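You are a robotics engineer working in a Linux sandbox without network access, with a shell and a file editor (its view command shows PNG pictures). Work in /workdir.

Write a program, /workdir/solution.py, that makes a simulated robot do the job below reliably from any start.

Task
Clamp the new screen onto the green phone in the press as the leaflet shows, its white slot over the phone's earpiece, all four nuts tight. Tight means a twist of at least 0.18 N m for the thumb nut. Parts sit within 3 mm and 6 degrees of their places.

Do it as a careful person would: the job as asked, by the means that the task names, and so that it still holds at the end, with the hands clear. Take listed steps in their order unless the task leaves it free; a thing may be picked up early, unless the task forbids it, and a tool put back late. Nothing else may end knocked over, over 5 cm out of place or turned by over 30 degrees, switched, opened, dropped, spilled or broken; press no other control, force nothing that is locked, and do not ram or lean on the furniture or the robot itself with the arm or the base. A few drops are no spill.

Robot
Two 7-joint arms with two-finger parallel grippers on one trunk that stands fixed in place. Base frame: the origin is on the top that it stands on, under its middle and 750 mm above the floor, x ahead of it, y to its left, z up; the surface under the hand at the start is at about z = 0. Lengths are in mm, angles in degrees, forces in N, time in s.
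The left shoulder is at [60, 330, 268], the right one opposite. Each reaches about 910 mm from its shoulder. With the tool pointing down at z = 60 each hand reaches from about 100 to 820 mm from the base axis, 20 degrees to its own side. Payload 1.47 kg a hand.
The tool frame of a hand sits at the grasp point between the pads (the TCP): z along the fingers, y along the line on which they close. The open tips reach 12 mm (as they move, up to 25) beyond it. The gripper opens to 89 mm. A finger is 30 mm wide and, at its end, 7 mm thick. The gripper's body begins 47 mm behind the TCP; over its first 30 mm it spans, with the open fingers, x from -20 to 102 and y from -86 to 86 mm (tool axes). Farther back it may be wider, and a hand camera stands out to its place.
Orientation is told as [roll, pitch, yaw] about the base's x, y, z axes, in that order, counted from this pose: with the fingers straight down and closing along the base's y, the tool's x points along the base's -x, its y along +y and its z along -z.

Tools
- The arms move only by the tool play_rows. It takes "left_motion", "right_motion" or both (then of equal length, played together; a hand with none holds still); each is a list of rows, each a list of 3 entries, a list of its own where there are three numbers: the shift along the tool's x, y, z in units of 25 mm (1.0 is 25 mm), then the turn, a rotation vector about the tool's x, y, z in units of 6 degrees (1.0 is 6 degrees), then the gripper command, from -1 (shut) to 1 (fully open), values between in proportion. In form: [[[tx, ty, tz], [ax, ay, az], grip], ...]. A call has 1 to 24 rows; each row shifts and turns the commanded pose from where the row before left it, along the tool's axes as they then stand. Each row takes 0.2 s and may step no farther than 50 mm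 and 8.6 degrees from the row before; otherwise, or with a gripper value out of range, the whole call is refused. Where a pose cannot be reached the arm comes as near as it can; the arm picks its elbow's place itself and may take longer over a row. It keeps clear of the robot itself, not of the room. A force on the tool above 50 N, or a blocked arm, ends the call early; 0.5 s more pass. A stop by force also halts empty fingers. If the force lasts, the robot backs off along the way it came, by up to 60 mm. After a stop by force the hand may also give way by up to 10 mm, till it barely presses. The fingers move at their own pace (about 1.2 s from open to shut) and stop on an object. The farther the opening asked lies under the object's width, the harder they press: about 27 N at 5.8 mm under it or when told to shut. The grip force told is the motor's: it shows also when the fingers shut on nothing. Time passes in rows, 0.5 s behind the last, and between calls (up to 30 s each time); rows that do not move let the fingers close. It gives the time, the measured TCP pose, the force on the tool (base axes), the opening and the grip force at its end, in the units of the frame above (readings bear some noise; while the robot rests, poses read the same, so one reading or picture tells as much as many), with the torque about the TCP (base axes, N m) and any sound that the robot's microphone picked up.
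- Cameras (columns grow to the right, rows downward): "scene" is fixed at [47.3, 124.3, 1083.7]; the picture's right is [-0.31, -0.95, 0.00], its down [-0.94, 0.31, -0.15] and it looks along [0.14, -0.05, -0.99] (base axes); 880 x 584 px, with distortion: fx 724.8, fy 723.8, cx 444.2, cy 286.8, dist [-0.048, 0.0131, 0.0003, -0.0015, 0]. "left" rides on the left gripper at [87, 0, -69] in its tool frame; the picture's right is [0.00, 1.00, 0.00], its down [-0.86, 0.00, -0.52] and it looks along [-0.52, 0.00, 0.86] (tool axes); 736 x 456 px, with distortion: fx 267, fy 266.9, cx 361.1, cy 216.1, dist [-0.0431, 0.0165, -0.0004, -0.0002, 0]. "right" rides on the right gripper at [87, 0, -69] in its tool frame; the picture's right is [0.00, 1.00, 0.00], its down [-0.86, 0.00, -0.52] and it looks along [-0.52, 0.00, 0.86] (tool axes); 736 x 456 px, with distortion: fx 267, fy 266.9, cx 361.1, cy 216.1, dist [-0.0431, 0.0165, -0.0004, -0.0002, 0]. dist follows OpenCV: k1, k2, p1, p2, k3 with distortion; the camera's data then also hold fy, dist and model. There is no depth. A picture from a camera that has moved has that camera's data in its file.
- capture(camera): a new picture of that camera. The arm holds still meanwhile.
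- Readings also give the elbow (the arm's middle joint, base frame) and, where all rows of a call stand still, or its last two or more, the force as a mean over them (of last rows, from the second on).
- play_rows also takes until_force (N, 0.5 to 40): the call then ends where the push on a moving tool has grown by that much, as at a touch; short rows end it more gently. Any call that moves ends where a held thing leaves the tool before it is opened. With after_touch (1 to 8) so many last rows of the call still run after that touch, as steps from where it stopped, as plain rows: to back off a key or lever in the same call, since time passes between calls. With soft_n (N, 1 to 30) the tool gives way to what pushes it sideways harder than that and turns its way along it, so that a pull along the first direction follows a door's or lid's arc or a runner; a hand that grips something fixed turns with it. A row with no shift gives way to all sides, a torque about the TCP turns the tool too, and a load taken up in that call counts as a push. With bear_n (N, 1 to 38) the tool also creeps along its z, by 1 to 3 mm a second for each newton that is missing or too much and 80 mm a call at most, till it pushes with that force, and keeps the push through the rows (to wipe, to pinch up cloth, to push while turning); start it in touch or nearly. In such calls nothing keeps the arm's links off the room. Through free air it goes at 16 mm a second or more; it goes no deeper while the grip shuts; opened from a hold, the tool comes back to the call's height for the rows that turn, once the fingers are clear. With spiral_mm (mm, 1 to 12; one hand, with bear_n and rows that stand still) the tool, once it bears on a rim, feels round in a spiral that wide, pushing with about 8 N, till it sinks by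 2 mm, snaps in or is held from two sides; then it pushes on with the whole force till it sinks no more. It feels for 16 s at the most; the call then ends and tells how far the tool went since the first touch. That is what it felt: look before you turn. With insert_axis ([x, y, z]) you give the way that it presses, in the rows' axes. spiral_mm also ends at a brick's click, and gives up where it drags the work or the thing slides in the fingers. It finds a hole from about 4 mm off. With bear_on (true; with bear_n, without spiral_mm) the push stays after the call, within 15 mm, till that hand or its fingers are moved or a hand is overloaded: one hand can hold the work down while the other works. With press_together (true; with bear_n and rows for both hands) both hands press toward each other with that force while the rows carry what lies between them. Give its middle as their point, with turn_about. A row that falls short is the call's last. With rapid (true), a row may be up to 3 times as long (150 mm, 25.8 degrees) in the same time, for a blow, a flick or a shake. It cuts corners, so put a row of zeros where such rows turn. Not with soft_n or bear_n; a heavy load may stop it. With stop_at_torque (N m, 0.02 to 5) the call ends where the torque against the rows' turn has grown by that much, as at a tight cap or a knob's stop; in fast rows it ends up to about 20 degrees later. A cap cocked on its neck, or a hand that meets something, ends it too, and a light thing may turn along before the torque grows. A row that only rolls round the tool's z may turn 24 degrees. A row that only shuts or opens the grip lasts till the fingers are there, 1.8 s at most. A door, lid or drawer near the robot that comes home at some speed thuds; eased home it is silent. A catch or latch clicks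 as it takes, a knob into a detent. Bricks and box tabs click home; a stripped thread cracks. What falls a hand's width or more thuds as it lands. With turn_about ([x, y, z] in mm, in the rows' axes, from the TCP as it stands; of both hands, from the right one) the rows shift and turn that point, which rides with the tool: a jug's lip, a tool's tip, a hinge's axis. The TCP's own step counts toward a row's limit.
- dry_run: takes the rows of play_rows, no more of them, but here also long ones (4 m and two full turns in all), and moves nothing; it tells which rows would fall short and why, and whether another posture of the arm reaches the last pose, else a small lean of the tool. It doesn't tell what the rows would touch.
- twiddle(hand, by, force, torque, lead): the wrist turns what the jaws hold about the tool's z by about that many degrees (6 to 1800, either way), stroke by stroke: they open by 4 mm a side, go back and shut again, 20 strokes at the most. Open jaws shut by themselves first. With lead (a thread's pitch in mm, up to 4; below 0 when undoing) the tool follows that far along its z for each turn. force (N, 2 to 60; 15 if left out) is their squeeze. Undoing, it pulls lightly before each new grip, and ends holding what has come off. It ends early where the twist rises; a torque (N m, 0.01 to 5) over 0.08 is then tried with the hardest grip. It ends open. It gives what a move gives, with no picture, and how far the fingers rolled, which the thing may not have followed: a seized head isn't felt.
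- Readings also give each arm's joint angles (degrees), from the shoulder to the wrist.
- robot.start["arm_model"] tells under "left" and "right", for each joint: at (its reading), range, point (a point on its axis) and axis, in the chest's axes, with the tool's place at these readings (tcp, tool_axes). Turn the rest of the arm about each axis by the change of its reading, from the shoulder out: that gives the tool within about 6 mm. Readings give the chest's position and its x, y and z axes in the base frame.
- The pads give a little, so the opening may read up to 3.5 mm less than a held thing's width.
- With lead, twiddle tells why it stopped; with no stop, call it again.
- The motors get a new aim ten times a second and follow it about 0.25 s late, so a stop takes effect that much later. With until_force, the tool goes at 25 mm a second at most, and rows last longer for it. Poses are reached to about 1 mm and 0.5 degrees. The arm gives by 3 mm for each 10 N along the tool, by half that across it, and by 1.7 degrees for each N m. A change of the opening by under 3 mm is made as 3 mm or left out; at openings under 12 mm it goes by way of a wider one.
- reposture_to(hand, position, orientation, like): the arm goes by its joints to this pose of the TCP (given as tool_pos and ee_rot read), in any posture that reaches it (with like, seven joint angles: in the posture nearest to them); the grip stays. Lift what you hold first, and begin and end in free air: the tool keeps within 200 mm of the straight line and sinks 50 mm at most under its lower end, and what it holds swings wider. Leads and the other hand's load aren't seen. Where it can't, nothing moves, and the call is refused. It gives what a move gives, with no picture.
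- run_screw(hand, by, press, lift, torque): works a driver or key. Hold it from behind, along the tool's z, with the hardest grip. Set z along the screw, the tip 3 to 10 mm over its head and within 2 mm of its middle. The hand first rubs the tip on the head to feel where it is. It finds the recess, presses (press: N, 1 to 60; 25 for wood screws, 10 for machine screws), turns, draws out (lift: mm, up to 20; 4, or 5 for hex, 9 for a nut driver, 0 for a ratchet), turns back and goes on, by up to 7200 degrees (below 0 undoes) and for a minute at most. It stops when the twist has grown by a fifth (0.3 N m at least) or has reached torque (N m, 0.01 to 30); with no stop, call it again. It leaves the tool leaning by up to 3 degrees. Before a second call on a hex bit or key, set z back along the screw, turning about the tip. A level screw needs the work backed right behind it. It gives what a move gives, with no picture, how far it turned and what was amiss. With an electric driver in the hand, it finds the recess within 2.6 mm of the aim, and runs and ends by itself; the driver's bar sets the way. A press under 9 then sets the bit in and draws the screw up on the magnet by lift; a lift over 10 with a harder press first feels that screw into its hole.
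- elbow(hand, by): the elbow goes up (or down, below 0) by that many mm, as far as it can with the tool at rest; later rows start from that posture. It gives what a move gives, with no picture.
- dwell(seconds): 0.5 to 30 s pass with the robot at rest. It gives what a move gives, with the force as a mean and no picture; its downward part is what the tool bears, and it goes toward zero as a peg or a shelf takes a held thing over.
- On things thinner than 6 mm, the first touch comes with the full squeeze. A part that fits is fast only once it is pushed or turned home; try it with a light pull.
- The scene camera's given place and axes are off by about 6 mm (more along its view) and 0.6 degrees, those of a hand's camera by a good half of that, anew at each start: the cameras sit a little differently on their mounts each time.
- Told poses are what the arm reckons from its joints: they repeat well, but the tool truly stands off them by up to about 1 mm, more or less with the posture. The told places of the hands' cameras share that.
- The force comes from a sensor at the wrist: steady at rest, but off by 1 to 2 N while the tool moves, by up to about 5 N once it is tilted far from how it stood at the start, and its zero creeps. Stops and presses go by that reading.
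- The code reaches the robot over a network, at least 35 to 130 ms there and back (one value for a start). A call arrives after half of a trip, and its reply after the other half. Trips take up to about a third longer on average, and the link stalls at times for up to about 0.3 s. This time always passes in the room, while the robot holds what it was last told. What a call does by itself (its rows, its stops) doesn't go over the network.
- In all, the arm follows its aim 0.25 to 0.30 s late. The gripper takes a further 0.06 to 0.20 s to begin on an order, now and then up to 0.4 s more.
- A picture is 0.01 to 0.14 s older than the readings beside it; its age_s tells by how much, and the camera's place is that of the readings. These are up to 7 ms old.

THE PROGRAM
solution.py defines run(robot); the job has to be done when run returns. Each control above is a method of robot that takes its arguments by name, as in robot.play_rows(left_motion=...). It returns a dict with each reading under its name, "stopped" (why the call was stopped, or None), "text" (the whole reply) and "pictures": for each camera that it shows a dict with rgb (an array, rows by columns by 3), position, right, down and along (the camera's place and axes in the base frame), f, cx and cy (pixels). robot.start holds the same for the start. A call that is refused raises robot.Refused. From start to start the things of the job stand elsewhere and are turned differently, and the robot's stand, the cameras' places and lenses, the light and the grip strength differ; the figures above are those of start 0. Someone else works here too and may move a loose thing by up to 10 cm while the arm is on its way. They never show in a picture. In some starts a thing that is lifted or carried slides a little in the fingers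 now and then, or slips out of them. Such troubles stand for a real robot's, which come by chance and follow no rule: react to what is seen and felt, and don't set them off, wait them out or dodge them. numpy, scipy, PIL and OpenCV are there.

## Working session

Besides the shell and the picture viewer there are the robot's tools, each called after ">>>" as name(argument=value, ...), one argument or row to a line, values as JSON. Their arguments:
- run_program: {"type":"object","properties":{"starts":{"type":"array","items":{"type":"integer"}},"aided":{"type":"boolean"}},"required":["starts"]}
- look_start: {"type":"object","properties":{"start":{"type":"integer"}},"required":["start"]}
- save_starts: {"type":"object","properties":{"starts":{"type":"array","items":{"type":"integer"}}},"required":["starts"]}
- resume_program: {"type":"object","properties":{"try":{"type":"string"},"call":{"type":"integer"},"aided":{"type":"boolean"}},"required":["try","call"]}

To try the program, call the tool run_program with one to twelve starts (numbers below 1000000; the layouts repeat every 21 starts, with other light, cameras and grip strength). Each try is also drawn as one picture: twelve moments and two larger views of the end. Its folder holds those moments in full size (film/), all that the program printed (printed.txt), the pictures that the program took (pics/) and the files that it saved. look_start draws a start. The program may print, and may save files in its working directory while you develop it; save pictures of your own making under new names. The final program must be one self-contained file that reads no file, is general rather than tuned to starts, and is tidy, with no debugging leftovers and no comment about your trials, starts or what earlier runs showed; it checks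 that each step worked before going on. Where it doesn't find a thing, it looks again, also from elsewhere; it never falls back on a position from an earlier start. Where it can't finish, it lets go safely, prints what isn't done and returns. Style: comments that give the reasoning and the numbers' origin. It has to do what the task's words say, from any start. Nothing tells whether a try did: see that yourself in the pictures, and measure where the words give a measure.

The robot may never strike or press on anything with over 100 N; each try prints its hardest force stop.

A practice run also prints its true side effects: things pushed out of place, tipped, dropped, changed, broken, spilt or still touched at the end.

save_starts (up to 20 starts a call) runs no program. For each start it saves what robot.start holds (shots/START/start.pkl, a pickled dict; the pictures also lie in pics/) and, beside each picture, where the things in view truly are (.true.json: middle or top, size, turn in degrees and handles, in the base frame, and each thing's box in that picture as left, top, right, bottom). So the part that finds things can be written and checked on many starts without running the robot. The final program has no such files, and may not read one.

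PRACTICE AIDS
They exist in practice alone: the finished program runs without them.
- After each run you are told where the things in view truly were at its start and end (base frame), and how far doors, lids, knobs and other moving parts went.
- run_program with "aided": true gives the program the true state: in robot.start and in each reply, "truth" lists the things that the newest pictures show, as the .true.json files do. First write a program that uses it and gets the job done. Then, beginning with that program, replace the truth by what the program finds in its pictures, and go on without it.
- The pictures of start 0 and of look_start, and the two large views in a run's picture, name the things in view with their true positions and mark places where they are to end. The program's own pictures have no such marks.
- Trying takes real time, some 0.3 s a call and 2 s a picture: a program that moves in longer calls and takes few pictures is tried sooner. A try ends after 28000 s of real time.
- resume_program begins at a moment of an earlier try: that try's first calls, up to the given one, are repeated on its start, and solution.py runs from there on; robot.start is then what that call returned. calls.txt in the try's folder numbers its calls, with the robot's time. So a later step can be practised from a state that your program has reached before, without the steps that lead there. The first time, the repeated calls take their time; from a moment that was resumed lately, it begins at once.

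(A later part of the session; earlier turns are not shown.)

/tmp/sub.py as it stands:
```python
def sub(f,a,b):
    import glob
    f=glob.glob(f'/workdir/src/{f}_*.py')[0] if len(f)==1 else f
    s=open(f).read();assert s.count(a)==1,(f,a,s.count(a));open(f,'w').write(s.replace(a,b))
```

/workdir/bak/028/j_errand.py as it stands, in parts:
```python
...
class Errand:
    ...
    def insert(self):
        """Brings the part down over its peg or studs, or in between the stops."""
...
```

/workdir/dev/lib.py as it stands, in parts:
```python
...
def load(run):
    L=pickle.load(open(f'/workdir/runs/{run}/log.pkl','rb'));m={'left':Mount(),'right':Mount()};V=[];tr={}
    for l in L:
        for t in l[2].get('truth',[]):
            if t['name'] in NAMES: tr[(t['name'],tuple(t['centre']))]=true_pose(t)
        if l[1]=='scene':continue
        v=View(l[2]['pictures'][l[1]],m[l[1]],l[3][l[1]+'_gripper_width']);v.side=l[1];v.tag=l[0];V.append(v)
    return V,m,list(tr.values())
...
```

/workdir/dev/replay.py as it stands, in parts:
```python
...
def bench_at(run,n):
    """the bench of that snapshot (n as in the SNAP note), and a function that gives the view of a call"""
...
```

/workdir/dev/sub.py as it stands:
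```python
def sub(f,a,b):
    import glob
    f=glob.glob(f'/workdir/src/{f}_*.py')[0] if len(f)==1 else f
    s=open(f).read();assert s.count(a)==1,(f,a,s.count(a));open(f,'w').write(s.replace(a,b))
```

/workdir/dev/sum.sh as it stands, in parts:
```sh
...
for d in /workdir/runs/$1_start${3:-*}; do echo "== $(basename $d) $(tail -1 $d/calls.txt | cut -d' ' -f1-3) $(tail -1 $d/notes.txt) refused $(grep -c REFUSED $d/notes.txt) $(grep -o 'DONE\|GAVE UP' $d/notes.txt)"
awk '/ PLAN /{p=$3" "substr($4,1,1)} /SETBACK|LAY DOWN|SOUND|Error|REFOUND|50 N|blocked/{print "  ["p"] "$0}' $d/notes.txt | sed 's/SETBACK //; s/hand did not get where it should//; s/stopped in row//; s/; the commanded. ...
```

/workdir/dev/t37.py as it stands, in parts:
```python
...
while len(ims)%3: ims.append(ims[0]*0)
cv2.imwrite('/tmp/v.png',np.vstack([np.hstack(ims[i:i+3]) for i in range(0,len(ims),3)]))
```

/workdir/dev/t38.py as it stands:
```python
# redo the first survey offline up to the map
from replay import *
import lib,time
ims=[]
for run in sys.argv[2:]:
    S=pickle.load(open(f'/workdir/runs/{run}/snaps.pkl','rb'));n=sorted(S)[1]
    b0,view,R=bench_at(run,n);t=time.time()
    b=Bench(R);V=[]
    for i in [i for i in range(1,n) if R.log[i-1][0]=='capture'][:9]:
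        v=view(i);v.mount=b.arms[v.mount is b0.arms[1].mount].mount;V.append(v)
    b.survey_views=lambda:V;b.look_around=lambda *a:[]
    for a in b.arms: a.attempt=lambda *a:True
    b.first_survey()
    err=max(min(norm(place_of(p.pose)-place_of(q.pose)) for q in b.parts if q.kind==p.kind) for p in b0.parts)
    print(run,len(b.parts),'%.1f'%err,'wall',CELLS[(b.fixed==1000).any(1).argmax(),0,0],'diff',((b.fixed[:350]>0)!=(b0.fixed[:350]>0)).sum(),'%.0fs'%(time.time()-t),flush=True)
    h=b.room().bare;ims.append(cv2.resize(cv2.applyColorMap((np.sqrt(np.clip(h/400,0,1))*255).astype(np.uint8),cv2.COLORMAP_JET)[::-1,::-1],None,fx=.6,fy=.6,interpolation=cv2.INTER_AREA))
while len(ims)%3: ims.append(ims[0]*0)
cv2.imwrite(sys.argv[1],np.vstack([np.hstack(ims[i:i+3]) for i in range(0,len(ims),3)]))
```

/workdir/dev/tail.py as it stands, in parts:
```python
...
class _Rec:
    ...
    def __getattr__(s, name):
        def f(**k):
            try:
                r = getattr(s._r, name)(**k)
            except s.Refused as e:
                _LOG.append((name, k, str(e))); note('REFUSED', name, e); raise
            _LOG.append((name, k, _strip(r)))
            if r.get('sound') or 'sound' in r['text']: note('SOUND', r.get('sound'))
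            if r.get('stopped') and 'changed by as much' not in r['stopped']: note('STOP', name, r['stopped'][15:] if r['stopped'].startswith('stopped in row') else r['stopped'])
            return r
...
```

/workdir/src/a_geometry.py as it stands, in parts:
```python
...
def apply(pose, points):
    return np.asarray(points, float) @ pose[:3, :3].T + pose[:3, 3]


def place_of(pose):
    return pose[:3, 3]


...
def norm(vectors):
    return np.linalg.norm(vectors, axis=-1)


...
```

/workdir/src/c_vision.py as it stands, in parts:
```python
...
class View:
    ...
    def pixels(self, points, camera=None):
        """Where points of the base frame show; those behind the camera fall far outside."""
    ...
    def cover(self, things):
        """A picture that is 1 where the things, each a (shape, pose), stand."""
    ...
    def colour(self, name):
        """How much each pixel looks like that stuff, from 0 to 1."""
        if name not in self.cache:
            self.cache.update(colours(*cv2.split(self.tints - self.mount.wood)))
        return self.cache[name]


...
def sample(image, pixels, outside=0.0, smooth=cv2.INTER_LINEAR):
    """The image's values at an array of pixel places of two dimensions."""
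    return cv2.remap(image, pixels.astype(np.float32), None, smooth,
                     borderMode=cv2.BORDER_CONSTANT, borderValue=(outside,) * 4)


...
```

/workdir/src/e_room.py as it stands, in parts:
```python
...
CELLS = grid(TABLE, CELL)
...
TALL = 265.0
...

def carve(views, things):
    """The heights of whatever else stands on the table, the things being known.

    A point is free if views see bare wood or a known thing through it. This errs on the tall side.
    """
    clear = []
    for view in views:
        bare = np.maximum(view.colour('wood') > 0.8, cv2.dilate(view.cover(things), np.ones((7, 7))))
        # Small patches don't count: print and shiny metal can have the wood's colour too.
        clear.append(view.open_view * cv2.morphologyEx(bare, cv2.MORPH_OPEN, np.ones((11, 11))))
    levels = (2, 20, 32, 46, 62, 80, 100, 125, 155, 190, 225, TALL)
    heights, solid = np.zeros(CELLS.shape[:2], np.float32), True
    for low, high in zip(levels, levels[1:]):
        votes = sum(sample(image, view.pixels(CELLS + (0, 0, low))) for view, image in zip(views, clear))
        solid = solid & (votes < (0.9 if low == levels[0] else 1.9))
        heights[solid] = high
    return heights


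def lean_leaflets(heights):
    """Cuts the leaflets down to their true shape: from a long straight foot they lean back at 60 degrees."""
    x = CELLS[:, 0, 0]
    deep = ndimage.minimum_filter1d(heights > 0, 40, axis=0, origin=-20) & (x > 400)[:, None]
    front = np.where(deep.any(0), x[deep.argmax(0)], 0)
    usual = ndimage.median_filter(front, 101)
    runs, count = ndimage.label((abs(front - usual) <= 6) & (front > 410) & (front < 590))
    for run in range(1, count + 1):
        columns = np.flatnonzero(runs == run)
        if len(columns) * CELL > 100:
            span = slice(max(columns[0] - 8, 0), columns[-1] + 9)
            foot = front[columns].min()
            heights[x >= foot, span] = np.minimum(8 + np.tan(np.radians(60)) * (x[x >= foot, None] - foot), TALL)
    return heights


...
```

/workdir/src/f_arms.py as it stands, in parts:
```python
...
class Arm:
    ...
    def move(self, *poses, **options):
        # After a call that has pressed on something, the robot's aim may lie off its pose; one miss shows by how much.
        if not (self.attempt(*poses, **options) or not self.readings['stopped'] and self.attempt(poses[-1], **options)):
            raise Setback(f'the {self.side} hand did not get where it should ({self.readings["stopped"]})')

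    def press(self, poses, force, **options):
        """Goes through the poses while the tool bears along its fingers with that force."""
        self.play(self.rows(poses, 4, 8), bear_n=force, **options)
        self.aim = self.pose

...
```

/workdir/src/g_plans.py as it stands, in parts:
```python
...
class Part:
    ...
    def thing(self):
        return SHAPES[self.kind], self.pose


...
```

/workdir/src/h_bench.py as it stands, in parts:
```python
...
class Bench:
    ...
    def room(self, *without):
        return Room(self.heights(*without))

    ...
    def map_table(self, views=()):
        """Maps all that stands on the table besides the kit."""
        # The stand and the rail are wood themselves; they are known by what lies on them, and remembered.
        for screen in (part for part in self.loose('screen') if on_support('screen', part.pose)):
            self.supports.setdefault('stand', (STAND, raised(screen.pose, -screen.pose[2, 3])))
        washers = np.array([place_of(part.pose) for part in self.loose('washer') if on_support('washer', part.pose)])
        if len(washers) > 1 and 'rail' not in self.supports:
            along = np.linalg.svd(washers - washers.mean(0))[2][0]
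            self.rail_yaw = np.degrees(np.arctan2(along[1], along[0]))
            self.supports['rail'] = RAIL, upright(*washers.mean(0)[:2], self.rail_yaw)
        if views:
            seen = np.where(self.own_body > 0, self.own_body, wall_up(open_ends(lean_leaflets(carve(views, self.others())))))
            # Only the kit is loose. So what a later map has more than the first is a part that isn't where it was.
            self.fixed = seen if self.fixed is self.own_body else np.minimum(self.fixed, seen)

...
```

>>> run_program(
  starts=[240,232,237,243],
)

```text
start 240: the program ran to its end; ended at 528 s after 303 calls; force stops 0; side effects: none; picture: runs/041_start240/film.png
truly, at the start (base frame, mm): press base middle [344.0, 258.0, 32.0], turned -91.0 degrees; corner stop middle [196.0, 163.0, 10.0], turned -136.0 degrees; corner stop middle [450.0, 246.0, 10.0], turned -70.0 degrees; corner stop middle [159.0, 299.0, 10.0], turned -76.0 degrees; corner stop middle [230.0, 226.0, 10.0], turned 7.0 degrees; silicone pad middle [506.0, -65.0, 3.0], turned -131.0 degrees; screenless phone middle [189.0, 500.0, 4.0], turned 115.0 degrees; new screen middle [354.0, 480.0, 13.0], turned -90.0 degrees; press plate middle [515.0, 549.0, 5.0], turned 157.0 degrees; clamp bar middle [422.0, 130.0, 6.0], turned -87.0 degrees; clamp bar middle [325.0, 62.0, 6.0], turned -87.0 degrees; thick washer middle [245.0, 3.0, 12.0], turned -87.0 degrees; thick washer middle [292.0, 3.0, 12.0], turned -90.0 degrees; thick washer middle [342.0, 3.0, 12.0], turned -90.0 degrees; thick washer middle [392.0, 3.0, 12.0], turned -90.0 degrees; thumb nut middle [222.0, -97.0, 8.0], turned -82.0 degrees
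truly, at the end (base frame, mm): press base middle [344.0, 258.0, 32.0], turned -91.0 degrees; corner stop middle [310.0, 191.0, 24.0], turned 178.0 degrees; corner stop middle [378.0, 324.0, 24.0], turned 0.0 degrees; corner stop middle [313.0, 326.0, 24.0], turned 91.0 degrees; corner stop middle [375.0, 190.0, 24.0], turned -92.0 degrees; silicone pad middle [345.0, 258.0, 17.0], turned -91.0 degrees; screenless phone middle [345.0, 258.0, 24.0], turned -91.0 degrees; new screen middle [347.0, 260.0, 31.0], turned -94.0 degrees; press plate middle [515.0, 549.0, 5.0], turned 157.0 degrees; clamp bar middle [422.0, 130.0, 6.0], turned -87.0 degrees; clamp bar middle [325.0, 62.0, 6.0], turned -87.0 degrees; thick washer middle [245.0, 3.0, 12.0], turned -87.0 degrees; thick washer middle [292.0, 3.0, 12.0], turned -90.0 degrees; thick washer middle [342.0, 3.0, 12.0], turned -90.0 degrees; thick washer middle [392.0, 3.0, 12.0], turned -90.0 degrees; thumb nut middle [96.0, 41.0, 8.0], turned 138.0 degrees
Not done (no hand can take the screen): 1 screen to put on, 1 plate to put on, 2 bar to put on, 4 washer to put on, 4 nut to put on

start 232: the program ran to its end; ended at 1503 s after 773 calls; force stops 0; side effects: none; picture: runs/041_start232/film.png
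truly, at the start (base frame, mm): press base middle [345.0, 363.0, 32.0], turned 140.0 degrees; corner stop middle [435.0, 65.0, 10.0], turned -86.0 degrees; corner stop middle [303.0, 169.0, 10.0], turned -65.0 degrees; corner stop middle [181.0, 451.0, 10.0], turned 180.0 degrees; corner stop middle [174.0, 385.0, 10.0], turned -38.0 degrees; silicone pad middle [462.0, 165.0, 3.0], turned -88.0 degrees; screenless phone middle [159.0, 569.0, 4.0], turned -176.0 degrees; new screen middle [354.0, 580.0, 13.0], turned -90.0 degrees; press plate middle [440.0, 581.0, 5.0], turned -111.0 degrees; clamp bar middle [337.0, 225.0, 6.0], turned -90.0 degrees; clamp bar middle [68.0, 203.0, 6.0], turned -108.0 degrees; thick washer middle [242.0, 103.0, 12.0], turned -90.0 degrees; thick washer middle [306.0, 103.0, 12.0], turned -92.0 degrees; thick washer middle [342.0, 103.0, 12.0], turned -90.0 degrees; thick washer middle [392.0, 103.0, 12.0], turned -90.0 degrees; thumb nut middle [82.0, 62.0, 8.0], turned 100.0 degrees
truly, at the end (base frame, mm): press base middle [345.0, 363.0, 32.0], turned 140.0 degrees; corner stop middle [418.0, 344.0, 24.0], turned -39.0 degrees; corner stop middle [376.0, 295.0, 24.0], turned -130.0 degrees; corner stop middle [273.0, 381.0, 24.0], turned 141.0 degrees; corner stop middle [314.0, 431.0, 24.0], turned 49.0 degrees; silicone pad middle [344.0, 363.0, 17.0], turned -40.0 degrees; screenless phone middle [336.0, 384.0, 52.0], turned 146.0 degrees; new screen middle [354.0, 580.0, 13.0], turned -90.0 degrees; press plate middle [440.0, 581.0, 5.0], turned -111.0 degrees; clamp bar middle [337.0, 225.0, 6.0], turned -90.0 degrees; clamp bar middle [68.0, 203.0, 6.0], turned -108.0 degrees; thick washer middle [242.0, 103.0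, 12.0], turned -90.0 degrees; thick washer middle [306.0, 103.0, 12.0], turned -92.0 degrees; thick washer middle [342.0, 103.0, 12.0], turned -90.0 degrees; thick washer middle [392.0, 103.0, 12.0], turned -90.0 degrees; thumb nut middle [82.0, 62.0, 8.0], turned 100.0 degrees
Not done (a phone is nowhere to be seen): 1 phone to put on, 1 screen to put on, 1 plate to put on, 2 bar to put on, 4 washer to put on, 4 nut to put on

start 237: the program ran to its end; ended at 976 s after 570 calls; force stops 0; side effects: mi column tipped; mi column was pushed out of place; picture: runs/041_start237/film.png
truly, at the start (base frame, mm): press base middle [318.0, 65.0, 32.0], turned 77.0 degrees; corner stop middle [181.0, -242.0, 10.0], turned -141.0 degrees; corner stop middle [112.0, -156.0, 10.0], turned 151.0 degrees; corner stop middle [100.0, -2.0, 10.0], turned 146.0 degrees; corner stop middle [190.0, 66.0, 10.0], turned 38.0 degrees; silicone pad middle [464.0, -100.0, 3.0], turned -91.0 degrees; screenless phone middle [273.0, 271.0, 4.0], turned -92.0 degrees; new screen middle [354.0, 280.0, 13.0], turned -90.0 degrees; press plate middle [415.0, 422.0, 5.0], turned -3.0 degrees; clamp bar middle [346.0, -86.0, 6.0], turned -95.0 degrees; clamp bar middle [327.0, -143.0, 6.0], turned -97.0 degrees; thick washer middle [242.0, -197.0, 12.0], turned -90.0 degrees; thick washer middle [292.0, -197.0, 12.0], turned -90.0 degrees; thick washer middle [342.0, -197.0, 12.0], turned -90.0 degrees; thick washer middle [392.0, -197.0, 12.0], turned -90.0 degrees; thumb nut middle [213.0, -107.0, 8.0], turned 81.0 degrees
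truly, at the end (base frame, mm): press base middle [318.0, 65.0, 32.0], turned 77.0 degrees; corner stop middle [272.0, 6.0, 24.0], turned 168.0 degrees; corner stop middle [335.0, -8.0, 24.0], turned -104.0 degrees; corner stop middle [365.0, 123.0, 24.0], turned -12.0 degrees; corner stop middle [301.0, 138.0, 24.0], turned 77.0 degrees; silicone pad middle [319.0, 66.0, 17.0], turned -103.0 degrees; screenless phone middle [319.0, 65.0, 24.0], turned 77.0 degrees; new screen middle [319.0, 65.0, 27.0], turned 77.0 degrees; press plate middle [324.0, 70.0, 38.0], turned -102.0 degrees; clamp bar middle [346.0, -86.0, 6.0], turned -95.0 degrees; clamp bar middle [327.0, -143.0, 6.0], turned -97.0 degrees; thick washer middle [242.0, -197.0, 12.0], turned -90.0 degrees; thick washer middle [292.0, -197.0, 12.0], turned -90.0 degrees; thick washer middle [342.0, -197.0, 12.0], turned -90.0 degrees; thick washer middle [392.0, -197.0, 12.0], turned -90.0 degrees; thumb nut middle [213.0, -107.0, 8.0], turned 81.0 degrees
Not done (no hand can take the plate): 1 plate to put on, 2 bar to put on, 4 washer to put on, 4 nut to put on

start 243: the program ran to its end; ended at 1933 s after 754 calls; force stops 0; side effects: none; picture: runs/041_start243/film.png
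truly, at the start (base frame, mm): press base middle [148.0, -111.0, 32.0], turned 175.0 degrees; corner stop middle [142.0, 21.0, 10.0], turned -75.0 degrees; corner stop middle [242.0, -351.0, 10.0], turned -24.0 degrees; corner stop middle [184.0, -262.0, 10.0], turned -96.0 degrees; corner stop middle [202.0, 6.0, 10.0], turned -114.0 degrees; silicone pad middle [464.0, -210.0, 3.0], turned -93.0 degrees; screenless phone middle [198.0, 213.0, 4.0], turned -85.0 degrees; new screen middle [354.0, 180.0, 13.0], turned -90.0 degrees; press plate middle [452.0, 125.0, 5.0], turned -76.0 degrees; clamp bar middle [351.0, -162.0, 6.0], turned -91.0 degrees; clamp bar middle [424.0, -96.0, 6.0], turned -106.0 degrees; thick washer middle [242.0, -297.0, 12.0], turned -90.0 degrees; thick washer middle [292.0, -297.0, 12.0], turned -90.0 degrees; thick washer middle [342.0, -297.0, 12.0], turned -90.0 degrees; thick washer middle [392.0, -297.0, 12.0], turned -90.0 degrees; thumb nut middle [389.0, -410.0, 8.0], turned 159.0 degrees
truly, at the end (base frame, mm): press base middle [148.0, -111.0, 32.0], turned 174.0 degrees; corner stop middle [212.0, -149.0, 24.0], turned -97.0 degrees; corner stop middle [78.0, -136.0, 24.0], turned 174.0 degrees; corner stop middle [84.0, -72.0, 24.0], turned 84.0 degrees; corner stop middle [218.0, -85.0, 24.0], turned -5.0 degrees; screenless phone middle [148.0, -111.0, 23.0], turned -5.0 degrees; press plate middle [148.0, -111.0, 33.0], turned 174.0 degrees; clamp bar middle [188.0, -115.0, 44.0], turned 174.0 degrees; clamp bar middle [109.0, -106.0, 44.0], turned 174.0 degrees; thick washer middle [103.0, -154.0, 52.0], turned -106.0 degrees; thick washer middle [183.0, -162.0, 52.0], turned -104.0 degrees; thick washer middle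 [113.0, -59.0, 52.0], turned -96.0 degrees; thumb nut middle [103.0, -154.0, 62.0], turned 96.0 degrees; thumb nut middle [113.0, -59.0, 62.0], turned 66.0 degrees; thumb nut middle [192.0, -67.0, 62.0], turned -64.0 degrees; thumb nut middle [183.0, -162.0, 62.0], turned 82.0 degrees
The screen is clamped on the phone, and all four nuts are tight.
```

```bash
cd /workdir; for s in 240 232 237 243; do echo == $s; grep -e DROP -e SETBACK -e REFOUND -e SLIDE -e 'LAY' -e SOUND -e STOP -e neighbour runs/041_start$s/notes.txt | sed 's/SETBACK //; s/hand did not get where it should//; s/stopped in row//; s/; the commanded.*//; s/(left hand)//; s/(right hand)//' | cut -c1-100 | awk '{k=$0; sub(/^[0-9]+ /,"",k); if(c[substr(k,1,22)]++<2) print}' | head -42; done
```

```text
== 240
102 STOP play_rows 2 : it sank and bears again, or is held from two sides
120 there is no free way for the right hand
177 DROP pad 1 6 [470 -13.5 72] []
179 the pad slipped out of the fingers
186 REFOUND pad [506 -66 0.00] 0.00 None 0.89 []
186 neighbour nut 0.92
223 DROP phone 35 40 [250 515 53] []
225 the phone slipped out of the fingers
232 REFOUND phone [242 513 0.00] 0.00 None 0.75 []
232 neighbour screen 0.82
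263 DROP screen 15 18 [346 258 90] []
265 the screen slipped out of the fingers
272 REFOUND screen [311 259 12.0] 0.00 None 0.69 []
272 no hand can take the screen
278 REFOUND screen [310 259 9.9] 1.6 None 0.56 []
278 the screen can be neither grasped nor slid clear
278 no hand can take the screen
284 REFOUND screen [310 261 9.2] 3.3 None 0.71 []
284 the screen can be neither grasped nor slid clear
290 REFOUND screen [310 254 12.0] 0.00 None 0.61 []
296 REFOUND screen [311 255 12.0] 0.00 None 0.61 []
302 REFOUND screen [311 260 12.0] 0.00 None 0.58 []
== 232
57 STOP play_rows 2 : it sank and bears again, or is held from two sides
59 STOP play_rows 2 : it sank and bears again, or is held from two sides
173 DROP pad 2 7 [444 260 63] []
175 the pad slipped out of the fingers
182 REFOUND pad [462 175 0.00] 0.00 None 0.83 []
182 neighbour washer 0.87
213 DROP phone 13 16 [344 362 94] []
215 the phone slipped out of the fingers
272 a phone is nowhere to be seen
320 a phone is nowhere to be seen
== 237
59 STOP play_rows 2 : it sank and bears again, or is held from two sides
87 STOP play_rows 2 : it sank and bears again, or is held from two sides
174 DROP pad 1 6 [467 -30 50] []
176 the pad slipped out of the fingers
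183 REFOUND pad [463 -100 0.00] 0.00 None 0.88 []
183 neighbour bar 0.79
183 neighbour washer 0.86
218 DROP phone 8 10 [440 234 50] []
220 the phone slipped out of the fingers
227 REFOUND phone [432 236 0.00] 0.00 None 0.84 []
227 neighbour screen 0.80
275 DROP screen 28 33 [245 130 93] []
277 the screen slipped out of the fingers
284 REFOUND screen [233 176 0.00] 0.00 None 0.96 []
284 no hand can take the screen
290 REFOUND screen [233 176 0.00] 0.00 None 0.99 []
295 SLIDE screen [-9.1 34 0.00] 0.07 []
309 REFOUND screen [225 209 0.00] 0.00 None 0.98 []
352 DROP plate 19 21 [318 66 94] []
354 the plate slipped out of the fingers
361 REFOUND plate [354 60 0.00] 0.00 None 0.68 []
361 no hand can take the plate
410 REFOUND plate [286 76 2.2] 4.0 None 0.58 []
410 the plate can be neither grasped nor slid clear
410 no hand can take the plate
422 REFOUND plate [285 79 0.25] 8.6 None 0.59 []
422 the plate can be neither grasped nor slid clear
474 REFOUND plate [355 71 1.7] 3.5 None 0.61 []
486 REFOUND plate [354 64 0.68] 6.0 None 0.55 []
566 REFOUND plate [355 72 1.0] 6.3 None 0.54 []
== 243
62 STOP play_rows 2 : it sank and bears again, or is held from two sides
106 there is no free way for the left hand
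143 STOP play_rows 2 : it sank and bears again, or is held from two sides
211 DROP pad 14 19 [187 -122 93] []
213 the pad slipped out of the fingers
220 REFOUND pad [225 -150 37] 39 None 0.73 []
220 neighbour nut 0.90
220 neighbour nut 0.87
236 the pad is not where it was
243 REFOUND pad [155 8.9 7.5] 7.0 None 0.77 []
309 DROP phone 6 11 [160 28 52] []
311 the phone slipped out of the fingers
318 REFOUND phone [184 119 0.00] 0.00 None 0.78 []
354 DROP screen 9 14 [194 10.6 75] []
356 the screen slipped out of the fingers
363 REFOUND screen [231 69 0.00] 0.00 None 0.98 []
407 DROP plate 23 28 [270 32 51] []
409 the plate slipped out of the fingers
416 REFOUND plate [296 50 0.00] 0.00 None 0.94 []
416 neighbour nut 0.94
467 DROP bar 1 6 [402 -56 56] []
469 the bar slipped out of the fingers
476 REFOUND bar [422 -94 0.00] 0.00 None 0.83 []
699 STOP twiddle the twist at the wrist rose to the torque asked for
707 STOP twiddle the twist at the wrist rose to the torque asked for
```

```bash
cd /workdir/dev; export OMP_NUM_THREADS=1; cat > zoom.py <<'E'
# zoom.py half RUN:call,call ... : crops round the press in those captures
from replay import *
ims=[];half=float(sys.argv[1])
for spec in sys.argv[2:]:
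    run,calls=spec.split(':');S=sorted(pickle.load(open(f'/workdir/runs/{run}/snaps.pkl','rb')));off=S[0]
    for n in map(int,calls.split(',')):
        b,view,R=bench_at(run,max(s for s in S if s<=n and s>0))
        while R.log[n-off-1][0]!='capture': n+=1
        v=view(n-off);c=v.pixels(apply(b.press.pose,(0,0,35)));r=half*267/norm(place_of(v.pose)-apply(b.press.pose,(0,0,35)))
        M=np.array([[200/r,0,200-c[0]*200/r],[0,200/r,200-c[1]*200/r]]);im=cv2.warpAffine(v.rgb,M,(400,400),flags=cv2.INTER_CUBIC)[...,::-1].copy()
        cv2.putText(im,f'{run[-3:]}:{n}',(5,20),0,.6,(0,255,0),2);ims.append(im)
w=4 if len(ims)%4==0 else 3
while len(ims)%w: ims.append(ims[0]*0)
cv2.imwrite('/tmp/v.png',np.vstack([np.hstack(ims[i:i+w]) for i in range(0,len(ims),w)]))
E
python3 zoom.py 130 041_start240:267,269,271 041_start232:217,219,221 041_start237:356,358,360; sed -n '/^27[0-9] /p;/^28[0-4] /p' ../runs/041_start240/notes.txt | grep sight | head -3; grep sight ../runs/041_start232/notes.txt | sed -n 2,5p
```

```text
272 sightings [0.69 311 259 12.0 0.00] [0.63 378 258 14.0 0.00] [0.41 346 258 26 0.00]
278 sightings [0.56 310 259 9.9 1.6] [0.53 379 257 12.0 0.00] [0.51 345 257 26 0.00]
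284 sightings [0.71 310 261 9.2 3.3] [0.52 346 257 26 0.00] [0.42 379 266 12.0 0.00]
222 sightings [0.23 341 384 38 10.0] [0.08 308 360 18.9 2.8] [0.00 345 363 21 0.00]
245 sightings [0.34 339 404 15.2 9.7] [0.33 526 -595 0.00 0.00] [0.13 -64 1.8 0.00 0.00]
254 sightings [0.23 340 391 32 4.0] [0.11 321 367 15.2 19.6] [0.01 345 363 22 0.00]
263 sightings [0.04 601 -442 40 12.9] [0.00 465 -631 -0.06 37] [0.00 605 -532 0.00 0.00]
```

View /tmp/v.png

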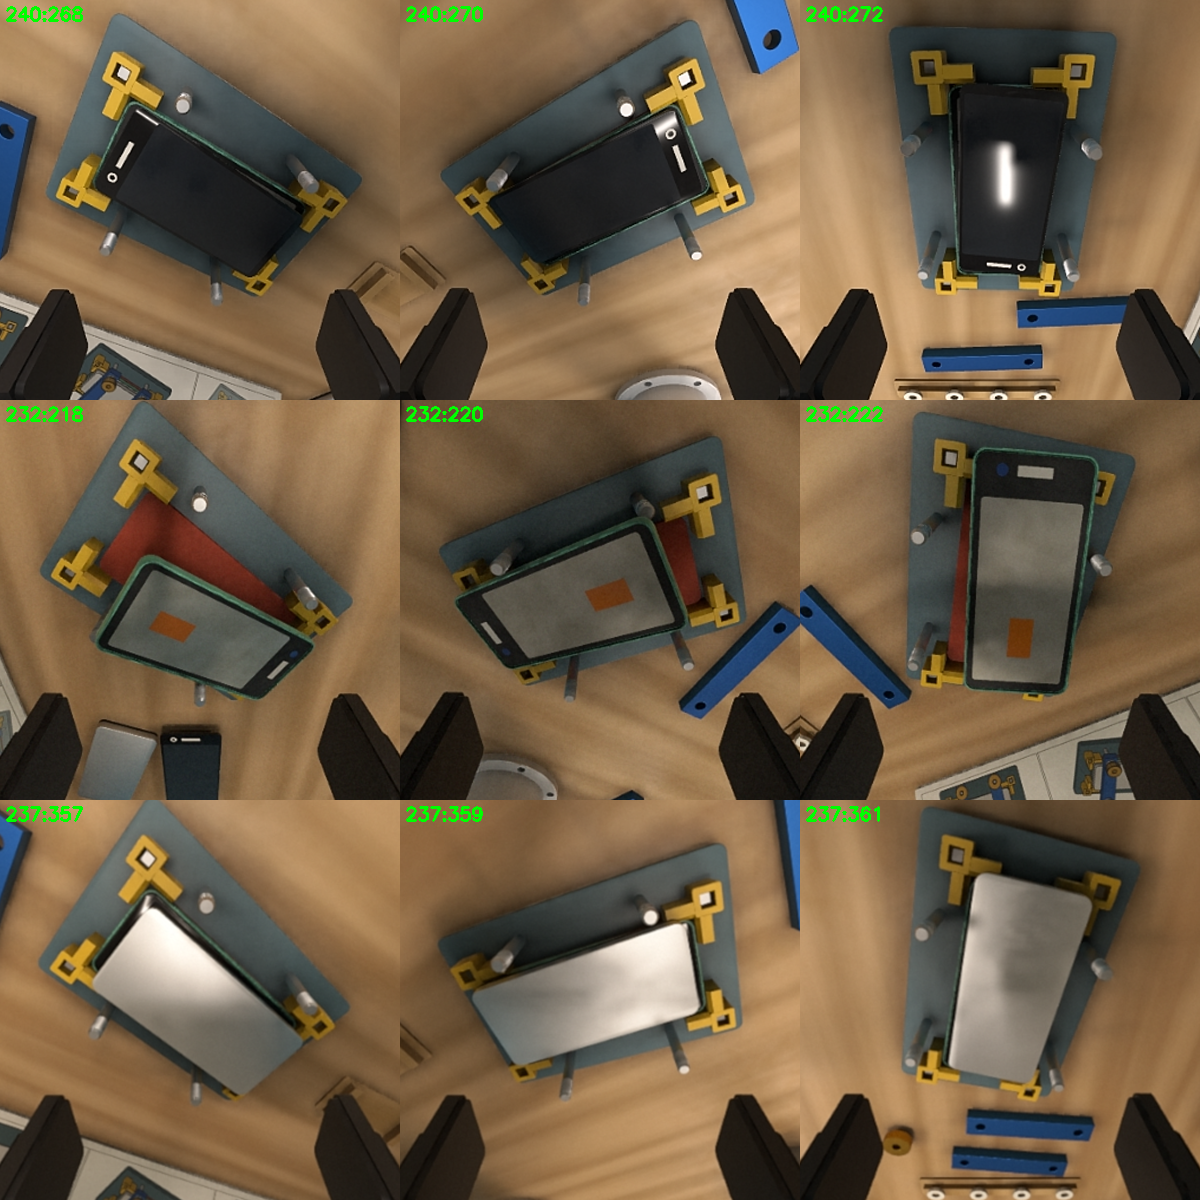

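View /workdir/runs/041_start237/film.png

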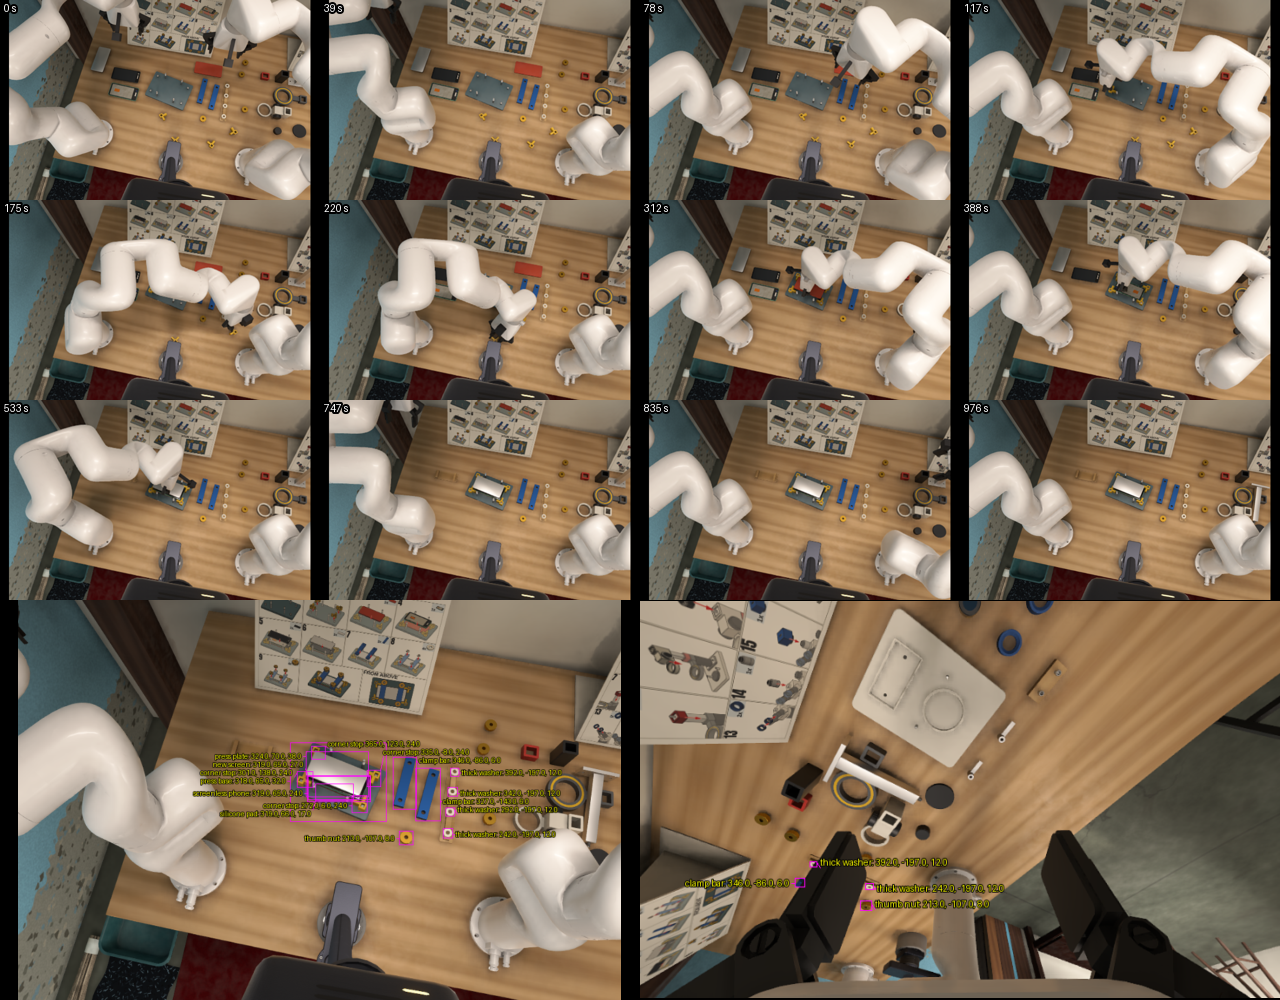

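```bash
cd /workdir/dev; export OMP_NUM_THREADS=1; grep -e sightings ../runs/041_start237/notes.txt | sed -n 5,40p | cut -c1-100 | awk '$1>480'; cat > t39.py <<'E'
from replay import *
run='041_start237';S=sorted(pickle.load(open(f'/workdir/runs/{run}/snaps.pkl','rb')))
b,view,R=bench_at(run,S[1]);b2,_,_=bench_at(run,S[-1])
for i,(n,k,r) in enumerate(R.log):
    if i>486 and isinstance(r,dict) and n!='capture' and 'right_tool_pos' in r and (k.get('hand')=='right' or 'right_motion' in k) and r['right_tool_pos'][2]<330: print(i+1,n,r['time_s'],r['right_tool_pos'],np.round(r['right_ee_rot']),r['right_wrist_force'],r.get('sound'))
ims=[]
for bb in (b,b2):
    h=bb.room().bare[:330,:260];ims.append(cv2.resize(cv2.applyColorMap((np.clip(h/265,0,1)*255).astype(np.uint8),cv2.COLORMAP_JET)[::-1,::-1],None,fx=1.38,fy=1.3818,interpolation=cv2.INTER_NEAREST))
V=[view(i) for i in range(1,S[1]) if R.log[i-1][0]=='capture' and R.log[i-1][1]['camera']=='right'][:4]
cv2.imwrite('/tmp/v.png',np.vstack([np.hstack([V[0].rgb[...,::-1],V[1].rgb[...,::-1]]),np.hstack([V[3].rgb[...,::-1],np.pad(np.hstack(ims),((0,0),(0,736-2*ims[0].shape[1]),(0,0)))])]))
E
python3 t39.py
```

```text
486 sightings [0.55 354 64 0.68 6.0] [0.26 319 66 29 0.00] [0.03 286 73 4.4 6.4]
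492 sightings [0.35 319 65 29 0.00] [0.30 286 75 3.7 1.2] [0.26 352 59 0.00 0.00]
512 sightings [0.61 433 -695 0.00 0.00] [0.54 322 65 27 0.00] [0.27 331 -676 9.7 45]
531 sightings [0.28 395 -644 17.0 9.8] [0.05 357 -505 2.8 30] [0.00 318 66 29 0.00]
541 sightings [0.50 570 -544 0.00 0.00] [0.48 570 -605 0.00 0.00] [0.00 254 -534 -10.1 16.5]
548 sightings [0.30 285 76 0.45 7.6] [0.29 319 65 29 0.00] [0.24 350 62 14.0 0.00]
559 sightings [0.53 320 66 29 0.00] [0.49 380 -509 9.6 51] [0.47 349 -508 5.4 51]
566 sightings [0.54 355 72 1.0 6.3] [0.31 319 65 29 0.00] [0.00 287 77 0.00 0.00]
489 reposture_to 823.4 [353.8, 65.1, 150.4] [  -0.   -0. -150.] [0.5, 0.3, 0.7] None
491 reposture_to 826.6 [353.3, 64.4, 150.4] [ 0. -0. 90.] [0.5, 0.3, 0.6] None
493 reposture_to 833.0 [330.3, -57.2, 315.3] [ -0.  31. -90.] [-0.4, 1.2, 1.1] None
495 reposture_to 835.2 [379.6, -369.3, 315.6] [ -0.  31. -90.] [-0.3, 1.0, 0.9] None
497 reposture_to 839.5 [260.4, -169.6, 315.8] [  0.  31. 180.] [-0.2, 0.2, 2.3] None
499 reposture_to 844.6 [408.6, -168.9, 315.7] [ 0. 31.  0.] [0.8, 0.8, -1.1] None
518 reposture_to 882.0 [492.4, -573.8, 239.9] [   0.   -0. -150.] [0.3, 0.3, 0.9] None
519 play_rows 883.0 [497.0, -574.6, 165.9] [  -1.    1. -150.] [0.1, 1.7, 20.7] None
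520 play_rows 885.2 [353.5, -490.1, 325.3] [  -0.    0. -150.] [0.3, 0.3, 0.8] None
523 reposture_to 888.4 [493.5, -573.8, 240.1] [  -0.    0. -150.] [0.3, 0.4, 1.1] None
524 play_rows 889.6 [491.5, -573.6, 151.3] [   0.    0. -150.] [0.5, 0.2, 0.7] None
526 play_rows 890.6 [491.8, -572.7, 170.4] [   0.    0. -150.] [0.6, 0.5, 1.2] None
527 reposture_to 892.4 [552.3, -694.9, 220.4] [  0.  -0. 150.] [0.1, 0.1, 0.9] None
534 reposture_to 906.4 [394.0, -522.8, 149.9] [  0.   0. -90.] [0.7, 0.0, 1.1] None
536 reposture_to 909.7 [514.6, -522.8, 150.5] [ -0.  -0. 150.] [0.7, 0.2, 0.9] None
540 reposture_to 915.8 [453.5, -523.3, 150.3] [ 0.  0. 30.] [0.6, 0.2, 1.1] None
542 play_rows 918.3 [453.4, -523.7, 169.9] [-0. -0. 30.] [0.4, 0.3, 0.8] None
543 reposture_to 923.3 [320.8, 65.5, 150.1] [  0.  -0. -30.] [0.7, 0.0, 0.7] None
545 reposture_to 926.5 [321.7, 66.2, 150.0] [   0.   -0. -150.] [0.7, 0.2, 0.8] None
547 reposture_to 929.7 [321.3, 65.9, 149.8] [ 0.  0. 90.] [0.7, 0.2, 0.7] None
549 play_rows 932.1 [321.2, 65.3, 170.4] [ 0.  0. 90.] [0.4, -0.1, 1.0] None
550 reposture_to 935.6 [469.6, -269.9, 176.7] [  0.   0. 180.] [0.5, 0.4, 0.8] None
551 reposture_to 939.1 [330.6, -555.3, 170.0] [ -0.   0. -90.] [0.5, 0.2, 1.1] None
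552 play_rows 939.9 [329.9, -554.5, 150.2] [ -0.   0. -90.] [0.6, 0.2, 0.6] None
560 reposture_to 955.9 [528.2, -308.8, 245.0] [ -0.   0. 180.] [0.7, 0.2, 0.9] None
561 reposture_to 958.6 [318.1, 65.8, 150.6] [ -0.  -0. -30.] [0.5, 0.1, 1.1] None
563 reposture_to 961.8 [319.6, 66.8, 150.2] [   0.    0. -150.] [0.9, -0.1, 1.0] None
565 reposture_to 965.0 [319.0, 65.5, 149.6] [ 0. -0. 90.] [0.6, 0.1, 0.9] None
```

View /tmp/v.png

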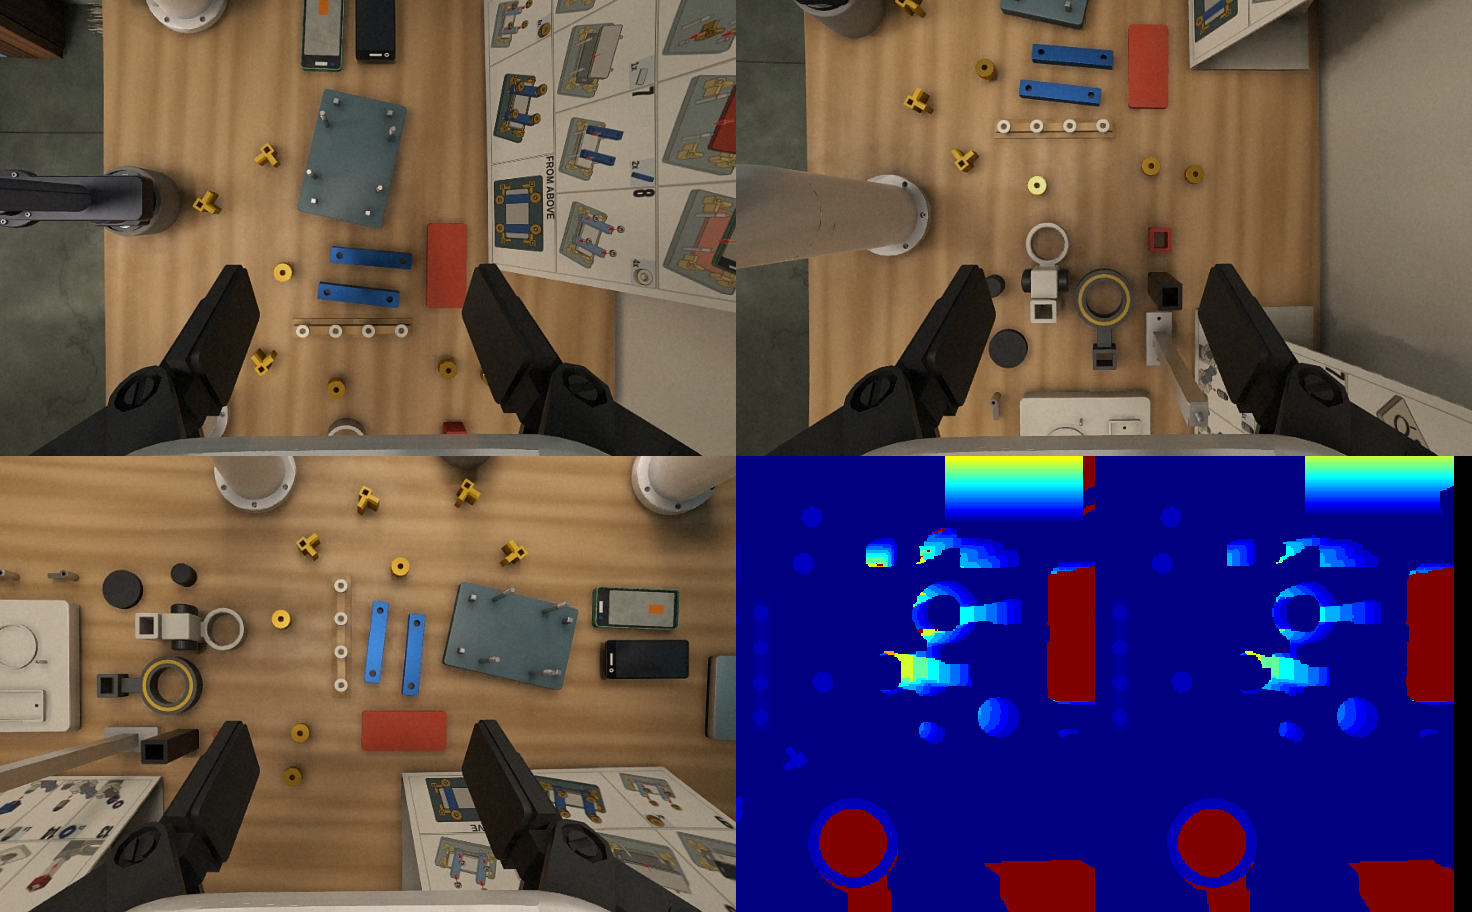

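```bash
cd /workdir; python3 - <<'E'
import sys,re; sys.path.insert(0,'dev')
from sub import sub
s=open('src/e_room.py').read()
old=s[s.index('def carve('):s.index('def lean_leaflets')]
sub('e',old,'''def foreign(views, things):
    """A map of whatever else stands on the table: the places where no view sees bare wood or a known thing.

    Shiny metal mirrors the wood, so pictures can't be trusted on how tall such a thing is; each counts as TALL.
    """
    votes = 0
    for view in views:
        bare = np.maximum(view.colour('wood') > 0.8, cv2.dilate(view.cover(things), np.ones((7, 7))))
        # Small patches don't count: print can have the wood's colour too.
        bare = view.open_view * cv2.morphologyEx(bare, cv2.MORPH_OPEN, np.ones((11, 11)))
        votes = votes + sample(bare, view.pixels(CELLS + (0, 0, 2)))
    return np.float32(TALL) * (votes < 0.9)


''')
sub('h','lean_leaflets(carve(views','lean_leaflets(foreign(views')
E
cd dev; export OMP_NUM_THREADS=1; cat t11.py; sed -i "s/    h=b.room().bare;/    pickle.dump((b.fixed,[(p.kind,p.pose) for p in b.parts],{k:(v[0].corners,v[1]) for k,v in b.supports.items()},b.rail_yaw),open(f'\/tmp\/map_{int(run.split(\"start\")[1])%21}.pkl','wb'))\n    h=b.room().bare;/" t38.py
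ls ../runs | grep -e '^03[2-7]' -e ^041 | awk -F'start' '{k=$2%21; r[k]=$0} END{for(k in r) print r[k]}' > /tmp/l.txt; wc -l /tmp/l.txt
(python3 t38.py /tmp/v.png $(head -9 /tmp/l.txt) > /tmp/a.txt 2>&1 & python3 t38.py /tmp/w.png $(tail -n +10 /tmp/l.txt) > /tmp/b.txt 2>&1; wait); cat /tmp/a.txt /tmp/b.txt | awk '{printf "%s w%s d%s; ",$1,$5,$7}'; python3 -c "
import cv2,numpy as np
cv2.imwrite('/tmp/v.png',np.vstack([cv2.imread('/tmp/v.png'),cv2.imread('/tmp/w.png')]))"
```

```text
from lib import *
import time
from multiprocessing import Pool
class R:
    def __init__(s,n): s.start=pickle.load(open(f'/workdir/shots/{n}/start.pkl','rb'))
def setq(a,p,q): a.aim=p;a.readings[a.side+'_joint angles']=q
def go(run):
    cv2.setNumThreads(1)
    V,m,p=loadfound(run);j=Bench(R(int(run.split('start')[1])));j.parts=[Part(*x) for x in p];j.press=j.loose('press')[0];j.map_table(V);P=Planner(j);t=time.time();o=run[9:]+':'
    tl=np.array([j.press.pose@upright(*s,y,62)@DOWN@shift(z=-25) for s in STUDS for y in ROUND]);c=j.room(j.press).clearance(tl,36)
    if c.min()<5: o+=f' SWEEP{(c<5).reshape(4,-1).sum(1)} '
    for kind in SEATS:
        n=0
        while j.loose(kind):
            pl=P.choose(kind);n+=1
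            if pl is None or n>10: o+=f' FAIL {kind}{[q.pose[:2,3].round() for q in j.loose(kind)]}';[setattr(q,'seat',0) for q in j.loose(kind)];break
            for a in j.arms:
                if a is not pl.arm and not a.parked:
                    if not next(a.routes(a.rest,a.rest_posture[0],Room(j.heights())),None): o+=' NOPARK '
                    setq(a,a.rest,a.rest_posture[0])
                a.parked=a is not pl.arm
            a=pl.arm;a.readings[a.side+'_gripper_width']=pl.opening
            if not next(a.routes(backed(pl.part.pose@pl.grasp.tool,75),pl.posture,Room(j.heights())),None): o+=f' NOWAY{kind}{pl.part.pose[:2,3]}{a.side[0]} '
            e=at_least(backed(pl.goal@pl.grasp.tool,40),110);setq(a,e,a.links.postures([e],a.strangers)[0][0])
            if pl.cost>4 or pl.part.kind!=kind: o+=f' {"R" if pl.seat is None else "D"}:{pl.part.kind}{pl.part.pose[:2,3].round()}{pl.arm.side[0]} c{pl.cost:.1f} L{lean_of(pl.grasp.tool):.0f}{" TIGHT" if pl.opening-pl.grasp.width<5 else ""}'+f' q{pl.posture[2]:.0f} '
            else: o+=pl.arm.side[0] if pl.seat is not None else '*'
            pl.part.pose=pl.goal;pl.part.seat=pl.seat
    return o+f' t{time.time()-t:.0f}'
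if __name__=='__main__':
    np.set_printoptions(precision=0,formatter={'float':lambda v:'%d'%v})
    runs=[SURVEYS[int(a)] for a in sys.argv[1:]] or SURVEYS
    for r in Pool(2).imap(go,runs):print(r)
16 /tmp/l.txt
036_start210 w738.0 d5; 041_start232 w738.0 d0; 036_start212 w738.0 d65; 036_start213 w738.0 d39; 036_start214 w738.0 d78; 041_start237 w738.0 d0; 037_start217 w738.0 d190; 037_start218 w738.0 d70; 041_start240 w738.0 d0; 037_start220 w738.0 d69; 041_start243 w738.0 d0; 037_start223 w738.0 d10; 037_start225 w738.0 d3; 035_start165 w690.0 d351; 037_start229 w738.0 d3; 032_start146 w738.0 d84; 
```

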